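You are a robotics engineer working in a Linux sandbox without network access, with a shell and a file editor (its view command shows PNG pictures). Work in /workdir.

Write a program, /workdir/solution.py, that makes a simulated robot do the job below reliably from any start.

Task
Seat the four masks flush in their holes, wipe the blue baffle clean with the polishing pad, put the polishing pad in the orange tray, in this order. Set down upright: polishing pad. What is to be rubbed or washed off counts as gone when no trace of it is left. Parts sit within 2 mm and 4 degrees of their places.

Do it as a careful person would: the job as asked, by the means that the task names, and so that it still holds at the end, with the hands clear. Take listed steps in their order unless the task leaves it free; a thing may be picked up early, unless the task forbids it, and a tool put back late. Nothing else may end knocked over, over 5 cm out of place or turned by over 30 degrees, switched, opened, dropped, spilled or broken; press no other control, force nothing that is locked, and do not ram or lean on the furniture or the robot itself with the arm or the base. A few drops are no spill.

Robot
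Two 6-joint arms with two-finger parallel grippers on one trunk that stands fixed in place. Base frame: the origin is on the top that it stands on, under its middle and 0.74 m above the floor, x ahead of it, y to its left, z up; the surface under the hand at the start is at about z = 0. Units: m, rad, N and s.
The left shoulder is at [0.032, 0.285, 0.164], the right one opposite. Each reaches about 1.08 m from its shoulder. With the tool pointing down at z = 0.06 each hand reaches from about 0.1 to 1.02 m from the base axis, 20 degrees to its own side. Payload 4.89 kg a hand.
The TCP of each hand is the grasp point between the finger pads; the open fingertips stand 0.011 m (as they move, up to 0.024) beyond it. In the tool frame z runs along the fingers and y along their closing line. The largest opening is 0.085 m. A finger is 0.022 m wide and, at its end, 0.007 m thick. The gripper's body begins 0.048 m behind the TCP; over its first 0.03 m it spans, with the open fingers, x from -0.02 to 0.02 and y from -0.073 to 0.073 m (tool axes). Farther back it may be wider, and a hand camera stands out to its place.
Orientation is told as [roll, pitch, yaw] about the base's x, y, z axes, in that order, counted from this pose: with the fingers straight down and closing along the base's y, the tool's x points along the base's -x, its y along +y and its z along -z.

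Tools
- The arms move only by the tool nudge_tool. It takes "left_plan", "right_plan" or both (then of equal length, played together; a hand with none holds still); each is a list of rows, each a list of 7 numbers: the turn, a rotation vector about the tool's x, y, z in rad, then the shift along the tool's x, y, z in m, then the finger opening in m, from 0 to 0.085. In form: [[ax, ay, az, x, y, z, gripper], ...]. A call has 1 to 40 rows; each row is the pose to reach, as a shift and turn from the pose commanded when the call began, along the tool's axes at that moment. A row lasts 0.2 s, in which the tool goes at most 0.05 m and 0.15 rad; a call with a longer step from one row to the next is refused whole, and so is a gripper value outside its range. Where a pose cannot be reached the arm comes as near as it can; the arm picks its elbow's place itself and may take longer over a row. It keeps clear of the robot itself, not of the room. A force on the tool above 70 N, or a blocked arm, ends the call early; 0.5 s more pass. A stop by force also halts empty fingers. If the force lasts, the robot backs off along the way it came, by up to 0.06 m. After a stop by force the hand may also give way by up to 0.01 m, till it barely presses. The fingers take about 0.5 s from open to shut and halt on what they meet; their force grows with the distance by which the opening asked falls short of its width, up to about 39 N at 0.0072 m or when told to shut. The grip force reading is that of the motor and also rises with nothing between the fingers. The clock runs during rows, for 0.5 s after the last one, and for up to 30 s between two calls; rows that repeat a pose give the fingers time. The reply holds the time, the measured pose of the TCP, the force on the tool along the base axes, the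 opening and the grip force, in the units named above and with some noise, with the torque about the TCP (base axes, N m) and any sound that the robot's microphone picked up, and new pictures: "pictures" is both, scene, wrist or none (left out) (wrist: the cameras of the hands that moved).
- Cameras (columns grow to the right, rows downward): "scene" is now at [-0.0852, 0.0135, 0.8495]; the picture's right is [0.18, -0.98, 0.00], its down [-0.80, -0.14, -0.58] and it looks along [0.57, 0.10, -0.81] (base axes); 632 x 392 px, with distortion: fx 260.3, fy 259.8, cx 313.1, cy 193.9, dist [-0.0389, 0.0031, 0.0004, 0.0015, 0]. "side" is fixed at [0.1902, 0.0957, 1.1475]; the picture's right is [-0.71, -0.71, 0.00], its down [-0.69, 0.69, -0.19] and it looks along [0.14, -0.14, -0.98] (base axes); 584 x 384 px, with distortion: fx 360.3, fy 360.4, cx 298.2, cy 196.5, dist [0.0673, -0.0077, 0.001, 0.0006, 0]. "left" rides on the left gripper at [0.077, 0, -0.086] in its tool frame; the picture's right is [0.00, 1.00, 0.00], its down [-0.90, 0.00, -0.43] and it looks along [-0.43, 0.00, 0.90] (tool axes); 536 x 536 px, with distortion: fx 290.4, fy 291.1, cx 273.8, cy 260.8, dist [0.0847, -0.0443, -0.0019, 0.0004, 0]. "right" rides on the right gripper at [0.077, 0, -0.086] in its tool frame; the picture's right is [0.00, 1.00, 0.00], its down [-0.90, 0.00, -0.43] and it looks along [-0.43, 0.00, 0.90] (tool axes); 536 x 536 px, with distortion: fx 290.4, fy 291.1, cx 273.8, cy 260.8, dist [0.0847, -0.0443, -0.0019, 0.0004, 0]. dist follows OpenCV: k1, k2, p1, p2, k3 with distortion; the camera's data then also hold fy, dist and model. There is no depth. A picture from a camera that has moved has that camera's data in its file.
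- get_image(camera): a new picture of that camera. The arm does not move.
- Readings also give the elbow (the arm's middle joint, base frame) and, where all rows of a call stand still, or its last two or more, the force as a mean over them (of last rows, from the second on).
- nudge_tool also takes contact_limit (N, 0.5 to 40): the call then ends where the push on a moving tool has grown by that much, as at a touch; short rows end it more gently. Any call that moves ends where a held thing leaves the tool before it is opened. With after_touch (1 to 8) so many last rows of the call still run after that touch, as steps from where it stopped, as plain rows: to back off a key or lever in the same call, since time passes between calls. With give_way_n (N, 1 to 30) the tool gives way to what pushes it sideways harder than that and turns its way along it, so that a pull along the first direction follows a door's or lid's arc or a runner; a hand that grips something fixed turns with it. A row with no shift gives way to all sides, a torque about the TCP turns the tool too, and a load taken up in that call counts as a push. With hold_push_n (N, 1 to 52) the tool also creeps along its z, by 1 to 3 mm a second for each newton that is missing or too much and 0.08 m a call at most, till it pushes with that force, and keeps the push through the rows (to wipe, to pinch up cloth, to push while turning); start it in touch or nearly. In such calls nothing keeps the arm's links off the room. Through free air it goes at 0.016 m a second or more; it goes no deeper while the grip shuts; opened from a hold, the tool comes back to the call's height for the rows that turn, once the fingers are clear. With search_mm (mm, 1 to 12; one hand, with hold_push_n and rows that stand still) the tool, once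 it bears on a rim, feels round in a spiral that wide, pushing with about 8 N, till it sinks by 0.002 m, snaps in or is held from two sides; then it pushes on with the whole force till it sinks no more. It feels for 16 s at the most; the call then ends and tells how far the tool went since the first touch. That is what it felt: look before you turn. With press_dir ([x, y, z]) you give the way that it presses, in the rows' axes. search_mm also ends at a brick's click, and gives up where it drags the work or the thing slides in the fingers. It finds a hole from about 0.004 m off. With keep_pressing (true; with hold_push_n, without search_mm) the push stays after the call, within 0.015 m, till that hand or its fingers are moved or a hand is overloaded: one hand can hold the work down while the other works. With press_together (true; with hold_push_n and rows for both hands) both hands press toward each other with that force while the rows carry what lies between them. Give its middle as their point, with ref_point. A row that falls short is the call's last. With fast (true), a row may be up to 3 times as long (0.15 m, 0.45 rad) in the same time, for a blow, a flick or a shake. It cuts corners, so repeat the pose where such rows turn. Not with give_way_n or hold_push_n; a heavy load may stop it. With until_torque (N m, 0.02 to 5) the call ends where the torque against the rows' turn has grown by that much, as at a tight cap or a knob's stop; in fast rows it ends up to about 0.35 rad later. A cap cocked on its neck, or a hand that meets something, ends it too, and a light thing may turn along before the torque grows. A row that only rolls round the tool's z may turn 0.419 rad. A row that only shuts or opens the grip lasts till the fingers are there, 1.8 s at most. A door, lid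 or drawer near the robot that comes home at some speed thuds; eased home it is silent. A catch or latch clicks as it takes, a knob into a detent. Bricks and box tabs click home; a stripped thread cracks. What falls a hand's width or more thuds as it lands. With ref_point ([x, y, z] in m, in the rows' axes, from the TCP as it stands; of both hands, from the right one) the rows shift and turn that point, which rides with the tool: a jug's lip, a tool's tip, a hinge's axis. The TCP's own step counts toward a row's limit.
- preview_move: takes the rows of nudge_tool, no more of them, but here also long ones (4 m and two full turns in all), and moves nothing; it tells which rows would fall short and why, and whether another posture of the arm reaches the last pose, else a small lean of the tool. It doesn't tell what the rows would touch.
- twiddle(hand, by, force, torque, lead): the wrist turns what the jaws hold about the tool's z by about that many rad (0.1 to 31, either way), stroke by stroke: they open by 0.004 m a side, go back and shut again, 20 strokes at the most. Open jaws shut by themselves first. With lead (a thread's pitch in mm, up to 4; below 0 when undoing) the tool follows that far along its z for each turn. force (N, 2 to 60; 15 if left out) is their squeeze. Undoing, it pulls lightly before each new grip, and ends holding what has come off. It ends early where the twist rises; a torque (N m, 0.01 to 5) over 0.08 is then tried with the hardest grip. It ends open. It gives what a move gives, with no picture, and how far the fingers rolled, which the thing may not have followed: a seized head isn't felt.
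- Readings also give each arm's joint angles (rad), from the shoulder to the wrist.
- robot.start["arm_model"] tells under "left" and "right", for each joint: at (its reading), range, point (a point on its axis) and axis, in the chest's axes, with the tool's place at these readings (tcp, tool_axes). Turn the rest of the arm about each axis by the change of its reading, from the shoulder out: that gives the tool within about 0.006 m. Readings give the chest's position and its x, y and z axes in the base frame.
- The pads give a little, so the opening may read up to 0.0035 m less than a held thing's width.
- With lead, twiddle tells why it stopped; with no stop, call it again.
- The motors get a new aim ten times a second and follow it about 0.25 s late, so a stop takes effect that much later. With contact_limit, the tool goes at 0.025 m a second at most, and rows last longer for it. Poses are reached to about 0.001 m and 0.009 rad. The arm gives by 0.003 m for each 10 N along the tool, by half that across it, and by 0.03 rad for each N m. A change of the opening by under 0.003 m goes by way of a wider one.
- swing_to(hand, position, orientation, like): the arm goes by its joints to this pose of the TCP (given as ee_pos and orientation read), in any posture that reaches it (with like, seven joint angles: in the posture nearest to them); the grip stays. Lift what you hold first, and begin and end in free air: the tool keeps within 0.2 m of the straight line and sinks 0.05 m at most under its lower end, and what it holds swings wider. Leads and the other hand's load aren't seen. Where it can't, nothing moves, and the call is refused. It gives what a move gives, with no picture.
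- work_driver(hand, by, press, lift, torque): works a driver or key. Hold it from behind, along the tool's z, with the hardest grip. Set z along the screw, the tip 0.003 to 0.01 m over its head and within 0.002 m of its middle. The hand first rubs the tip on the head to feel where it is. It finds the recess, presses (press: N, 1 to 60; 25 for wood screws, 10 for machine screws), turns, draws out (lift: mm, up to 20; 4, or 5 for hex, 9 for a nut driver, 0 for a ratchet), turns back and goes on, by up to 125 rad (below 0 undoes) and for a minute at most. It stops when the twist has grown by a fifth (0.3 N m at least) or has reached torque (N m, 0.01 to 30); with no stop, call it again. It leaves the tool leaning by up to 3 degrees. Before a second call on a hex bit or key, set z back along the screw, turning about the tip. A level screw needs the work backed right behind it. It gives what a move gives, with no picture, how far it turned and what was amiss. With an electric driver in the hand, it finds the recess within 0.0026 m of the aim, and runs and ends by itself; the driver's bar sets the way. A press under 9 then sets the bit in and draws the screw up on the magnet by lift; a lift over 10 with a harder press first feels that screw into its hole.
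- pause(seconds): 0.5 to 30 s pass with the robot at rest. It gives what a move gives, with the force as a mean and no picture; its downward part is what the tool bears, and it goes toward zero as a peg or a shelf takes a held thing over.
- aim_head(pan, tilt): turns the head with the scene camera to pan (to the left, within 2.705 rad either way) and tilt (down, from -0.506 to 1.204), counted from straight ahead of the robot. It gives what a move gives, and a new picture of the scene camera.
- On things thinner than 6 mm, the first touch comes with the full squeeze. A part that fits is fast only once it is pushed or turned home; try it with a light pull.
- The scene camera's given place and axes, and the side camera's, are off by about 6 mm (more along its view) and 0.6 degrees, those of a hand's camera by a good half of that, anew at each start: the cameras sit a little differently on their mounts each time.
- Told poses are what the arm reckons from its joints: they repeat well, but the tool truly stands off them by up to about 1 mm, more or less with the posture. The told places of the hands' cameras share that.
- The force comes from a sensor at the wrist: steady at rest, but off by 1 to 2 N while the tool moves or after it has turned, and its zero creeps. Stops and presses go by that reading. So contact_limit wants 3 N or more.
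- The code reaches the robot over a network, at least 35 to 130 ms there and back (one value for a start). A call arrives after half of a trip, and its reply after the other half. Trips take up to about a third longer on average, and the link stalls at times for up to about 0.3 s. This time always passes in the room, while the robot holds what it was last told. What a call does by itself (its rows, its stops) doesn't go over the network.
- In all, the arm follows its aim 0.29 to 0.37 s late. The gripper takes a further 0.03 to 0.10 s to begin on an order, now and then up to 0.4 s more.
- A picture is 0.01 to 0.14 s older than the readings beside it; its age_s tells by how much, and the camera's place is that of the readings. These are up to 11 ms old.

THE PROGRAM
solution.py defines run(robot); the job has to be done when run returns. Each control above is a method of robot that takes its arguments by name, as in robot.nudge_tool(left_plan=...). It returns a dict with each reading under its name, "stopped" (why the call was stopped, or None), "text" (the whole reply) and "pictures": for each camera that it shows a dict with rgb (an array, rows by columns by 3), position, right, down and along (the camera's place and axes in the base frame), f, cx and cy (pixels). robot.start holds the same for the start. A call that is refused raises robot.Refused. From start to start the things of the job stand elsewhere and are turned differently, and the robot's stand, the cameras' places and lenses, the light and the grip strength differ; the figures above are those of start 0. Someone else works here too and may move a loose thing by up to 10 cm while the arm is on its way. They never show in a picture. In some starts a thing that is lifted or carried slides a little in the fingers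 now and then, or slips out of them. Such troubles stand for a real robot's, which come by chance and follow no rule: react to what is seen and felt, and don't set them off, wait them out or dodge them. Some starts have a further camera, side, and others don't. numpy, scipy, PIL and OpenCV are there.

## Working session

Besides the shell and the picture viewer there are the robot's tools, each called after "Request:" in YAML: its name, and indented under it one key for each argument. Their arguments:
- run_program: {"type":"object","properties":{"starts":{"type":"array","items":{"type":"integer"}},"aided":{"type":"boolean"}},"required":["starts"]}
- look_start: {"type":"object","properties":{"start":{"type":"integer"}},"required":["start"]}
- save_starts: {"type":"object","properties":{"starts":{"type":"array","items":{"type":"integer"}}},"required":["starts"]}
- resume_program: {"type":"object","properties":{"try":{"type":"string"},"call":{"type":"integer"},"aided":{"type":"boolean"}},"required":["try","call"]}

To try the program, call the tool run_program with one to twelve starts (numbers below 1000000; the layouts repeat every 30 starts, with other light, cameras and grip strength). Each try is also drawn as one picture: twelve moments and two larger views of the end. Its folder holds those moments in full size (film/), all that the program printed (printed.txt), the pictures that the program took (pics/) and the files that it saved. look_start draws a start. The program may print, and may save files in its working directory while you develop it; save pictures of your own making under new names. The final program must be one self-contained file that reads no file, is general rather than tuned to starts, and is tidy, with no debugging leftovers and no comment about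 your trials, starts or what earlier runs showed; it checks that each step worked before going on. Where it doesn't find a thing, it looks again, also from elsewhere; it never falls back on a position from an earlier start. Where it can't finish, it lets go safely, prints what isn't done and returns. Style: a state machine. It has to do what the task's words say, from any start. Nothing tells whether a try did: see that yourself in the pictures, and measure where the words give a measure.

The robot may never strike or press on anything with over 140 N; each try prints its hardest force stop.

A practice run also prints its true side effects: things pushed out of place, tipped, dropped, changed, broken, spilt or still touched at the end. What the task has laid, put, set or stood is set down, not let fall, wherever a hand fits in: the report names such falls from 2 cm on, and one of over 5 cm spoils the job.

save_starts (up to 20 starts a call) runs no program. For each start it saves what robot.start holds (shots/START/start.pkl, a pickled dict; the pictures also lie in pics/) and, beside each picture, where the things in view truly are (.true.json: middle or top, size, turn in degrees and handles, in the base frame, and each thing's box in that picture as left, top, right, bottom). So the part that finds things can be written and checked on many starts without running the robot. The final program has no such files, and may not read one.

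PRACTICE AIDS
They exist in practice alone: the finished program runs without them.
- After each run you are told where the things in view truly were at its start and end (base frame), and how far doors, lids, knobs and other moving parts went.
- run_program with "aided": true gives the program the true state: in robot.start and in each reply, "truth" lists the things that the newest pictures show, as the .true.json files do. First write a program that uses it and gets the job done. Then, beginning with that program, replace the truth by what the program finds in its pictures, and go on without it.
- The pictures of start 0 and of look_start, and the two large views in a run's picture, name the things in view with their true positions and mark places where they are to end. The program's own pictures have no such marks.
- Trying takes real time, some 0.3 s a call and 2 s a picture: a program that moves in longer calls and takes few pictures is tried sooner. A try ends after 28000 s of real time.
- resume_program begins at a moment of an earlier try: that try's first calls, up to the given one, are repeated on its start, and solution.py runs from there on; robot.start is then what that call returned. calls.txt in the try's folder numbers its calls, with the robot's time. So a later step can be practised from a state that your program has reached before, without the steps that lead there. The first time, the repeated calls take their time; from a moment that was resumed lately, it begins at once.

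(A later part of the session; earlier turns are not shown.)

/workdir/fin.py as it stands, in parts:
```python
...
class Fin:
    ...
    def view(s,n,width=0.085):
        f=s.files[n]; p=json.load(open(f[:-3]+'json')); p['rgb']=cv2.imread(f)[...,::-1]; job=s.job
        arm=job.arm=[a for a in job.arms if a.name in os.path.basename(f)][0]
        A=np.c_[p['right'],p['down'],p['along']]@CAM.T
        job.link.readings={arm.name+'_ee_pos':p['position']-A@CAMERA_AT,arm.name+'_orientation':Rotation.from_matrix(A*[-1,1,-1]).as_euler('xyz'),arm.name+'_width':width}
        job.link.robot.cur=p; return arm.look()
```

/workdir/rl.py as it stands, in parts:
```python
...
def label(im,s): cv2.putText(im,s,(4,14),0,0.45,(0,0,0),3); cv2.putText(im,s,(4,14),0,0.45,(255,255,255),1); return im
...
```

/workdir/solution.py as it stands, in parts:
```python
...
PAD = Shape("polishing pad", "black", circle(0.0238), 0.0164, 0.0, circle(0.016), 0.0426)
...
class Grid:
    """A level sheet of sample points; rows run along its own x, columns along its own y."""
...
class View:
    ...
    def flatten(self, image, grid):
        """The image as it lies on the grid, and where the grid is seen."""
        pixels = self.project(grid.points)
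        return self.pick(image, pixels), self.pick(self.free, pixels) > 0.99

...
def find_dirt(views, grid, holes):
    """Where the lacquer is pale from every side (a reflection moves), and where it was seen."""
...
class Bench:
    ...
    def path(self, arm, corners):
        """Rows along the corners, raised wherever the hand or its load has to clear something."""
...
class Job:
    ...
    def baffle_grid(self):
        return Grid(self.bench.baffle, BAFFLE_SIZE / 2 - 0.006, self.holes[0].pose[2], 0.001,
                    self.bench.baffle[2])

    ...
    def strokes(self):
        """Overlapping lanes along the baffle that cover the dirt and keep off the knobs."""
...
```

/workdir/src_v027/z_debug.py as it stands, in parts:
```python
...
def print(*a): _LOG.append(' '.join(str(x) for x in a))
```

Request:
run_program:
  starts: [62234,63345,64456,65567,66678,67789,68900,70011,71122,72233]

```text
start 62234: the program ran to its end; ended at 407 s after 179 calls; force stops 0; side effects: none; picture: runs/030_start62234/film.png
truly, at the start (base frame, m): woofer mask middle [0.236, 0.372, 0.014], turned -77.0 degrees; woofer mask middle [0.425, 0.331, 0.014], turned -101.0 degrees; tweeter mask middle [0.262, -0.253, 0.014], turned -58.0 degrees; port mask middle [0.229, -0.351, 0.013], turned -126.0 degrees; polishing pad middle [0.381, -0.258, 0.03], turned -75.0 degrees; blue baffle middle [0.302, 0.035, 0.014], turned -90.0 degrees; orange tray top [0.365, -0.37, 0.004], turned -90.0 degrees; leaflet middle [0.564, -0.026, 0.133], turned -93.0 degrees; notebook middle [0.6, -0.435, 0.007], turned -6.0 degrees; orange tray middle [0.365, -0.37, 0.009], turned -90.0 degrees
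truly, at the end (base frame, m): woofer mask middle [0.33, -0.048, 0.031], turned -77.0 degrees; woofer mask middle [0.331, 0.162, 0.031], turned -102.0 degrees; tweeter mask middle [0.33, 0.058, 0.031], turned -90.0 degrees; port mask middle [0.33, -0.14, 0.03], turned -90.0 degrees; polishing pad middle [0.363, -0.37, 0.034], turned -75.0 degrees; blue baffle middle [0.302, 0.035, 0.014], turned -90.0 degrees; orange tray top [0.365, -0.37, 0.004], turned -90.0 degrees; orange tray middle [0.365, -0.37, 0.009], turned -90.0 degrees; pen pot middle [0.61, 0.535, 0.049], turned -90.0 degrees; notebook middle [0.6, -0.435, 0.007], turned -6.0 degrees
Done: masks seated, baffle clean, pad upright in the tray.

start 63345: the program ran to its end; ended at 392 s after 177 calls; force stops 0; side effects: none; picture: runs/030_start63345/film.png
truly, at the start (base frame, m): woofer mask middle [0.236, 0.379, 0.014], turned -89.0 degrees; woofer mask middle [0.419, 0.37, 0.014], turned -55.0 degrees; tweeter mask middle [0.23, -0.261, 0.014], turned -67.0 degrees; port mask middle [0.225, -0.347, 0.013], turned -90.0 degrees; polishing pad middle [0.411, -0.253, 0.03], turned -88.0 degrees; blue baffle middle [0.302, 0.035, 0.014], turned -90.0 degrees; orange tray top [0.365, -0.37, 0.004], turned -90.0 degrees; leaflet middle [0.534, 0.058, 0.133], turned -90.0 degrees; notebook middle [0.6, -0.435, 0.007], turned -6.0 degrees; orange tray middle [0.365, -0.37, 0.009], turned -90.0 degrees
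truly, at the end (base frame, m): woofer mask middle [0.33, -0.048, 0.031], turned -89.0 degrees; woofer mask middle [0.329, 0.162, 0.031], turned -55.0 degrees; tweeter mask middle [0.33, 0.057, 0.031], turned -90.0 degrees; port mask middle [0.331, -0.14, 0.03], turned -90.0 degrees; polishing pad middle [0.364, -0.37, 0.034], turned -118.0 degrees; blue baffle middle [0.302, 0.035, 0.014], turned -90.0 degrees; orange tray top [0.365, -0.37, 0.004], turned -90.0 degrees; orange tray middle [0.365, -0.37, 0.009], turned -90.0 degrees; pen pot middle [0.61, 0.535, 0.049], turned -90.0 degrees; notebook middle [0.6, -0.435, 0.007], turned -6.0 degrees
Done: masks seated, baffle clean, pad upright in the tray.

start 64456: the program ran to its end; ended at 411 s after 190 calls; force stops 0; side effects: none; picture: runs/030_start64456/film.png
truly, at the start (base frame, m): woofer mask middle [0.261, 0.389, 0.014], turned -97.0 degrees; woofer mask middle [0.428, 0.357, 0.014], turned -124.0 degrees; tweeter mask middle [0.238, -0.258, 0.014], turned -52.0 degrees; port mask middle [0.241, -0.367, 0.013], turned -127.0 degrees; polishing pad middle [0.39, -0.237, 0.03], turned -83.0 degrees; blue baffle middle [0.302, 0.035, 0.014], turned -90.0 degrees; orange tray top [0.365, -0.37, 0.004], turned -90.0 degrees; notebook middle [0.6, -0.435, 0.007], turned -6.0 degrees; leaflet middle [0.559, 0.042, 0.133], turned -84.0 degrees; orange tray middle [0.365, -0.37, 0.009], turned -90.0 degrees
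truly, at the end (base frame, m): woofer mask middle [0.331, -0.049, 0.031], turned -96.0 degrees; woofer mask middle [0.33, 0.161, 0.031], turned -124.0 degrees; tweeter mask middle [0.33, 0.057, 0.031], turned -90.0 degrees; port mask middle [0.33, -0.14, 0.03], turned -91.0 degrees; polishing pad middle [0.365, -0.369, 0.034], turned -129.0 degrees; blue baffle middle [0.302, 0.035, 0.014], turned -90.0 degrees; orange tray top [0.365, -0.37, 0.004], turned -90.0 degrees; orange tray middle [0.365, -0.37, 0.009], turned -90.0 degrees; pen pot middle [0.61, 0.535, 0.049], turned -90.0 degrees; notebook middle [0.6, -0.435, 0.007], turned -6.0 degrees
the woofer mask is not where it was seen; looking again
Done: masks seated, baffle clean, pad upright in the tray.

start 65567: the program ran to its end; ended at 489 s after 220 calls; force stops 0; side effects: none; picture: runs/030_start65567/film.png
truly, at the start (base frame, m): woofer mask middle [0.254, 0.35, 0.014], turned -99.0 degrees; woofer mask middle [0.499, 0.335, 0.014], turned -73.0 degrees; tweeter mask middle [0.24, -0.255, 0.014], turned -55.0 degrees; port mask middle [0.128, -0.224, 0.013], turned -125.0 degrees; polishing pad middle [0.355, -0.264, 0.03], turned -86.0 degrees; blue baffle middle [0.302, 0.035, 0.014], turned -90.0 degrees; orange tray top [0.365, -0.37, 0.004], turned -90.0 degrees; notebook middle [0.6, -0.435, 0.007], turned -6.0 degrees; orange tray middle [0.365, -0.37, 0.009], turned -90.0 degrees; leaflet middle [0.579, -0.046, 0.133], turned -82.0 degrees
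truly, at the end (base frame, m): woofer mask middle [0.33, -0.049, 0.031], turned -102.0 degrees; woofer mask middle [0.33, 0.161, 0.031], turned -72.0 degrees; tweeter mask middle [0.33, 0.056, 0.031], turned -90.0 degrees; port mask middle [0.33, -0.141, 0.03], turned -91.0 degrees; polishing pad middle [0.362, -0.37, 0.034], turned -75.0 degrees; blue baffle middle [0.302, 0.034, 0.014], turned -90.0 degrees; orange tray top [0.365, -0.37, 0.004], turned -90.0 degrees; orange tray middle [0.365, -0.37, 0.009], turned -90.0 degrees; pen pot middle [0.61, 0.535, 0.049], turned -90.0 degrees; notebook middle [0.6, -0.435, 0.007], turned -6.0 degrees
grip: the fingers did not shut on the woofer mask
the woofer mask bears on the rim; feeling for the hole
the port mask bears on the rim; feeling for the hole
wipe: the polishing pad met something on its way
Done: masks seated, baffle clean, pad upright in the tray.

start 66678: the program ran to its end; ended at 455 s after 206 calls; force stops 0; side effects: none; picture: runs/030_start66678/film.png
truly, at the start (base frame, m): woofer mask middle [0.204, 0.363, 0.014], turned -70.0 degrees; woofer mask middle [0.394, 0.367, 0.014], turned -114.0 degrees; tweeter mask middle [0.24, -0.255, 0.014], turned -55.0 degrees; port mask middle [0.139, -0.275, 0.013], turned -90.0 degrees; polishing pad middle [0.418, -0.253, 0.03], turned -85.0 degrees; blue baffle middle [0.302, 0.035, 0.014], turned -90.0 degrees; orange tray top [0.365, -0.37, 0.004], turned -90.0 degrees; leaflet middle [0.559, -0.009, 0.133], turned -90.0 degrees; notebook middle [0.6, -0.435, 0.007], turned -6.0 degrees; orange tray middle [0.365, -0.37, 0.009], turned -90.0 degrees
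truly, at the end (base frame, m): woofer mask middle [0.33, -0.048, 0.031], turned -64.0 degrees; woofer mask middle [0.33, 0.161, 0.031], turned -113.0 degrees; tweeter mask middle [0.329, 0.057, 0.031], turned -89.0 degrees; port mask middle [0.329, -0.14, 0.03], turned -90.0 degrees; polishing pad middle [0.366, -0.368, 0.034], turned -101.0 degrees; blue baffle middle [0.302, 0.035, 0.014], turned -90.0 degrees; orange tray top [0.365, -0.37, 0.004], turned -90.0 degrees; orange tray middle [0.365, -0.37, 0.009], turned -90.0 degrees; pen pot middle [0.61, 0.535, 0.049], turned -90.0 degrees; notebook middle [0.6, -0.435, 0.007], turned -6.0 degrees
the woofer mask is not where it was seen; looking again
the tweeter mask has slid in the fingers
the tweeter mask bears on the rim; feeling for the hole
Done: masks seated, baffle clean, pad upright in the tray.

start 67789: the program ran to its end; ended at 466 s after 201 calls; force stops 0; side effects: none; picture: runs/030_start67789/film.png
truly, at the start (base frame, m): woofer mask middle [0.234, 0.389, 0.014], turned -124.0 degrees; woofer mask middle [0.455, 0.379, 0.014], turned -78.0 degrees; tweeter mask middle [0.251, -0.255, 0.014], turned -59.0 degrees; port mask middle [0.156, -0.266, 0.013], turned -148.0 degrees; polishing pad middle [0.414, -0.268, 0.03], turned -94.0 degrees; blue baffle middle [0.302, 0.035, 0.014], turned -90.0 degrees; orange tray top [0.365, -0.37, 0.004], turned -90.0 degrees; leaflet middle [0.607, -0.083, 0.133], turned -92.0 degrees; orange tray middle [0.365, -0.37, 0.009], turned -90.0 degrees; notebook middle [0.6, -0.435, 0.007], turned -6.0 degrees; pen pot middle [0.61, 0.535, 0.049], turned -90.0 degrees
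truly, at the end (base frame, m): woofer mask middle [0.331, -0.048, 0.031], turned -134.0 degrees; woofer mask middle [0.331, 0.161, 0.031], turned -72.0 degrees; tweeter mask middle [0.33, 0.057, 0.031], turned -90.0 degrees; port mask middle [0.331, -0.141, 0.03], turned -89.0 degrees; polishing pad middle [0.364, -0.368, 0.034], turned -98.0 degrees; blue baffle middle [0.302, 0.034, 0.014], turned -90.0 degrees; orange tray top [0.365, -0.37, 0.004], turned -90.0 degrees; orange tray middle [0.365, -0.37, 0.009], turned -90.0 degrees; pen pot middle [0.61, 0.535, 0.049], turned -90.0 degrees; notebook middle [0.6, -0.435, 0.007], turned -6.0 degrees
carry: the woofer mask met something on its way
the woofer mask bears on the rim; feeling for the hole
the port mask bears on the rim; feeling for the hole
Done: masks seated, baffle clean, pad upright in the tray.

start 68900: the program ran to its end; ended at 402 s after 179 calls; force stops 0; side effects: none; picture: runs/030_start68900/film.png
truly, at the start (base frame, m): woofer mask middle [0.19, 0.34, 0.014], turned -88.0 degrees; woofer mask middle [0.376, 0.35, 0.014], turned -91.0 degrees; tweeter mask middle [0.223, -0.271, 0.014], turned -80.0 degrees; port mask middle [0.214, -0.371, 0.013], turned -92.0 degrees; polishing pad middle [0.38, -0.263, 0.03], turned -78.0 degrees; blue baffle middle [0.302, 0.035, 0.014], turned -90.0 degrees; orange tray top [0.365, -0.37, 0.004], turned -90.0 degrees; leaflet middle [0.593, -0.004, 0.133], turned -96.0 degrees; notebook middle [0.6, -0.435, 0.007], turned -6.0 degrees; orange tray middle [0.365, -0.37, 0.009], turned -90.0 degrees
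truly, at the end (base frame, m): woofer mask middle [0.33, -0.048, 0.031], turned -88.0 degrees; woofer mask middle [0.33, 0.162, 0.031], turned -91.0 degrees; tweeter mask middle [0.329, 0.058, 0.031], turned -89.0 degrees; port mask middle [0.33, -0.14, 0.03], turned -90.0 degrees; polishing pad middle [0.363, -0.37, 0.034], turned -77.0 degrees; blue baffle middle [0.302, 0.035, 0.014], turned -90.0 degrees; orange tray top [0.365, -0.37, 0.004], turned -90.0 degrees; orange tray middle [0.365, -0.37, 0.009], turned -90.0 degrees; pen pot middle [0.61, 0.535, 0.049], turned -90.0 degrees; notebook middle [0.6, -0.435, 0.007], turned -6.0 degrees
the tweeter mask bears on the rim; feeling for the hole
Done: masks seated, baffle clean, pad upright in the tray.

start 70011: the program ran to its end; ended at 412 s after 177 calls; force stops 0; side effects: none; picture: runs/030_start70011/film.png
truly, at the start (base frame, m): woofer mask middle [0.203, 0.357, 0.014], turned -90.0 degrees; woofer mask middle [0.35, 0.402, 0.014], turned -85.0 degrees; tweeter mask middle [0.186, -0.254, 0.014], turned -65.0 degrees; port mask middle [0.229, -0.376, 0.013], turned -105.0 degrees; polishing pad middle [0.386, -0.251, 0.03], turned -120.0 degrees; blue baffle middle [0.302, 0.035, 0.014], turned -90.0 degrees; orange tray top [0.365, -0.37, 0.004], turned -90.0 degrees; leaflet middle [0.538, 0.041, 0.133], turned -90.0 degrees; notebook middle [0.6, -0.435, 0.007], turned -6.0 degrees; orange tray middle [0.365, -0.37, 0.009], turned -90.0 degrees
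truly, at the end (base frame, m): woofer mask middle [0.33, -0.048, 0.031], turned -88.0 degrees; woofer mask middle [0.331, 0.162, 0.031], turned -85.0 degrees; tweeter mask middle [0.33, 0.057, 0.031], turned -90.0 degrees; port mask middle [0.331, -0.14, 0.03], turned -90.0 degrees; polishing pad middle [0.363, -0.368, 0.034], turned -120.0 degrees; blue baffle middle [0.302, 0.035, 0.014], turned -90.0 degrees; orange tray top [0.365, -0.37, 0.004], turned -90.0 degrees; orange tray middle [0.365, -0.37, 0.009], turned -90.0 degrees; pen pot middle [0.61, 0.535, 0.049], turned -90.0 degrees; notebook middle [0.6, -0.435, 0.007], turned -6.0 degrees
the woofer mask bears on the rim; feeling for the hole
Done: masks seated, baffle clean, pad upright in the tray.

start 71122: the program ran to its end; ended at 435 s after 192 calls; force stops 0; side effects: none; picture: runs/030_start71122/film.png
truly, at the start (base frame, m): woofer mask middle [0.21, 0.385, 0.014], turned -74.0 degrees; woofer mask middle [0.394, 0.366, 0.014], turned -80.0 degrees; tweeter mask middle [0.231, -0.258, 0.014], turned -53.0 degrees; port mask middle [0.239, -0.359, 0.013], turned -114.0 degrees; polishing pad middle [0.393, -0.253, 0.03], turned -97.0 degrees; blue baffle middle [0.302, 0.035, 0.014], turned -90.0 degrees; orange tray top [0.365, -0.37, 0.004], turned -90.0 degrees; leaflet middle [0.569, 0.046, 0.133], turned -86.0 degrees; orange tray middle [0.365, -0.37, 0.009], turned -90.0 degrees; notebook middle [0.6, -0.435, 0.007], turned -6.0 degrees
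truly, at the end (base frame, m): woofer mask middle [0.33, -0.048, 0.031], turned -75.0 degrees; woofer mask middle [0.33, 0.161, 0.031], turned -79.0 degrees; tweeter mask middle [0.33, 0.057, 0.031], turned -90.0 degrees; port mask middle [0.33, -0.14, 0.03], turned -90.0 degrees; polishing pad middle [0.364, -0.368, 0.034], turned -101.0 degrees; blue baffle middle [0.302, 0.035, 0.014], turned -90.0 degrees; orange tray top [0.365, -0.37, 0.004], turned -90.0 degrees; orange tray middle [0.365, -0.37, 0.009], turned -90.0 degrees; pen pot middle [0.61, 0.535, 0.049], turned -90.0 degrees; notebook middle [0.6, -0.435, 0.007], turned -6.0 degrees
grip: the fingers did not shut on the tweeter mask
Done: masks seated, baffle clean, pad upright in the tray.

start 72233: the program ran to its end; ended at 478 s after 217 calls; force stops 0; side effects: none; picture: runs/030_start72233/film.png
truly, at the start (base frame, m): woofer mask middle [0.222, 0.376, 0.014], turned -114.0 degrees; woofer mask middle [0.393, 0.374, 0.014], turned -82.0 degrees; tweeter mask middle [0.219, -0.261, 0.014], turned -59.0 degrees; port mask middle [0.185, -0.372, 0.013], turned -95.0 degrees; polishing pad middle [0.397, -0.246, 0.03], turned -90.0 degrees; blue baffle middle [0.302, 0.035, 0.014], turned -90.0 degrees; orange tray top [0.365, -0.37, 0.004], turned -90.0 degrees; leaflet middle [0.596, 0.082, 0.133], turned -89.0 degrees; orange tray middle [0.365, -0.37, 0.009], turned -90.0 degrees; notebook middle [0.6, -0.435, 0.007], turned -6.0 degrees; pen pot middle [0.61, 0.535, 0.049], turned -90.0 degrees
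truly, at the end (base frame, m): woofer mask middle [0.33, -0.049, 0.031], turned -114.0 degrees; woofer mask middle [0.33, 0.161, 0.031], turned -78.0 degrees; tweeter mask middle [0.331, 0.057, 0.031], turned -90.0 degrees; port mask middle [0.33, -0.14, 0.03], turned -90.0 degrees; polishing pad middle [0.362, -0.368, 0.034], turned -90.0 degrees; blue baffle middle [0.302, 0.035, 0.014], turned -90.0 degrees; orange tray top [0.365, -0.37, 0.004], turned -90.0 degrees; orange tray middle [0.365, -0.37, 0.009], turned -90.0 degrees; pen pot middle [0.61, 0.535, 0.049], turned -90.0 degrees; notebook middle [0.6, -0.435, 0.007], turned -6.0 degrees
carry: the woofer mask has left the fingers
carry: the woofer mask has left the fingers
Done: masks seated, baffle clean, pad upright in the tray.
```

```bash
cd /workdir && cat > wipefin2.py <<'EOF'
from fin import *
import warnings; warnings.simplefilter('ignore')
g=Grid([0.238,0.05],[0.04,0.16],0.0228,0.0012); ims=[]
for n,d in enumerate(sorted(glob.glob('runs/02[789]_start*')+glob.glob('runs/030_start*'))):
    r=Fin(d); ns=[k for k,f in r.files.items() if 'right' in os.path.basename(f)]
    if n==5:
        j=r.job; j.dirt=find_dirt([r.view(i) for i in ns[1:6]],j.baffle_grid(),j.holes)[0]
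        dot=np.array([[0.192+105*.0005,-0.195+285*.0005]])
        print('pad middle passes the dot at (mm)',round(1000*cdist(dot,np.vstack(j.strokes())).min(),1),'pad radius',round(1000*PAD.radius,1))
    for name,ids in ([('before',ns[1:4])] if n==0 else [])+[(d[14:],ns[-3:])]:
        fl=[]
        for i in ids:
            v=r.view(i); f,s=v.flatten(v.rgb,g); m=np.median(f[s],axis=0); p=(f[...,0]-m[0])/m[2]; p[~s]=np.nan; fl.append(p)
        ims.append(label(cv2.cvtColor(np.clip(90+np.nan_to_num(np.nanmedian(fl,axis=0))*800,0,255).astype(np.uint8),cv2.COLOR_GRAY2BGR),name))
cv2.imwrite('v/a.png',np.vstack([np.hstack(ims[k:k+5]) for k in range(0,35,5)]))
EOF
python wipefin2.py; for k in "left the fingers" "has slid" "met something" "did not shut" "bears on the rim" "not where it was" "^Done"; do echo "$k: $(cat runs/02[789]_start*/printed.txt runs/030_start*/printed.txt | grep -c "$k") times in $(grep -l "$k" runs/02[789]_start*/printed.txt runs/030_start*/printed.txt | wc -l) tries"; done; md5sum solution.py runs/030_start72233/solution.py; grep -nE "open\(|pickle|truth|imwrite|debug|trial|TODO" solution.py | grep -v is_open
```

```text
pad middle passes the dot at (mm) 0.6 pad radius 23.8
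left the fingers: 7 times in 5 tries
has slid: 2 times in 2 tries
met something: 3 times in 3 tries
did not shut: 6 times in 6 tries
bears on the rim: 17 times in 15 tries
not where it was: 5 times in 5 tries
^Done: 34 times in 34 tries
648d5404e550113ca3020534b30111d8  solution.py
648d5404e550113ca3020534b30111d8  runs/030_start72233/solution.py
928:    def in_the_open(self, arm, pose, keep_lean):
944:        leave, arrive = (self.in_the_open(arm, pose, keep_lean) for pose in (start, goal))
```

View /workdir/v/a.png

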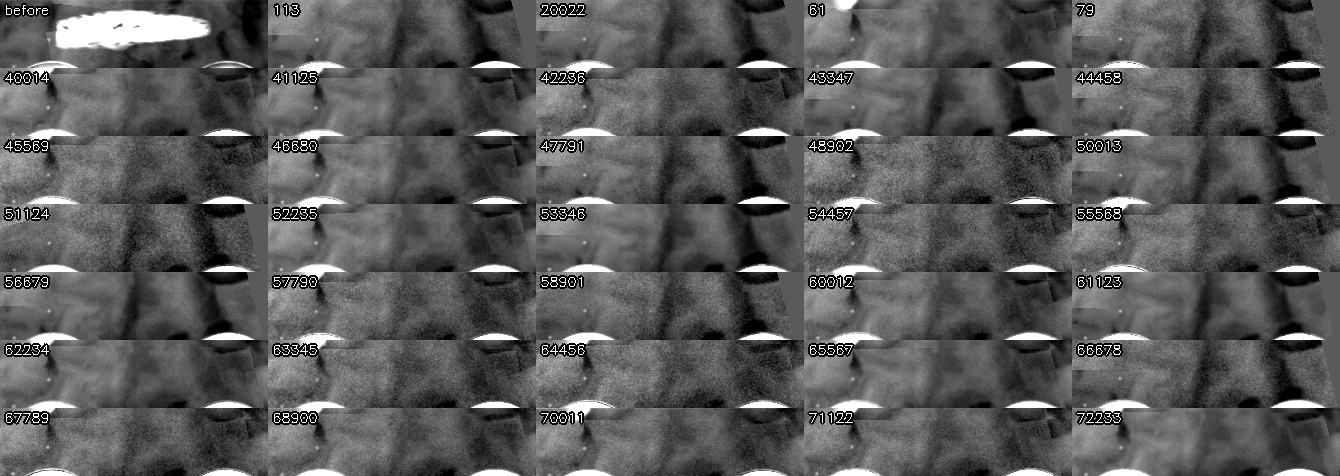

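```bash
cd /workdir && python - <<'EOF'
from fin import *
r=Fin('027_start61'); ns=[k for k,f in r.files.items() if 'right' in os.path.basename(f)]
g=Grid([0.201,-0.062],[0.003,0.005],0.0228,0.001); G=Grid([0.238,0.05],[0.04,0.16],0.0228,0.002)
for i in ns[1:6]+ns[-6:]:
    v=r.view(i); f,s=v.flatten(v.rgb,g); F,S=v.flatten(v.rgb,G)
    if s.all(): m=np.median(F[S],axis=0); print(i,round(float(((f[...,0]-m[0])/m[2]).mean()),2),end=' | ')
EOF
```

```text
10 -0.02 | 17 -0.04 | 20 0.12 | 221 0.47 | 225 0.07 | 
```

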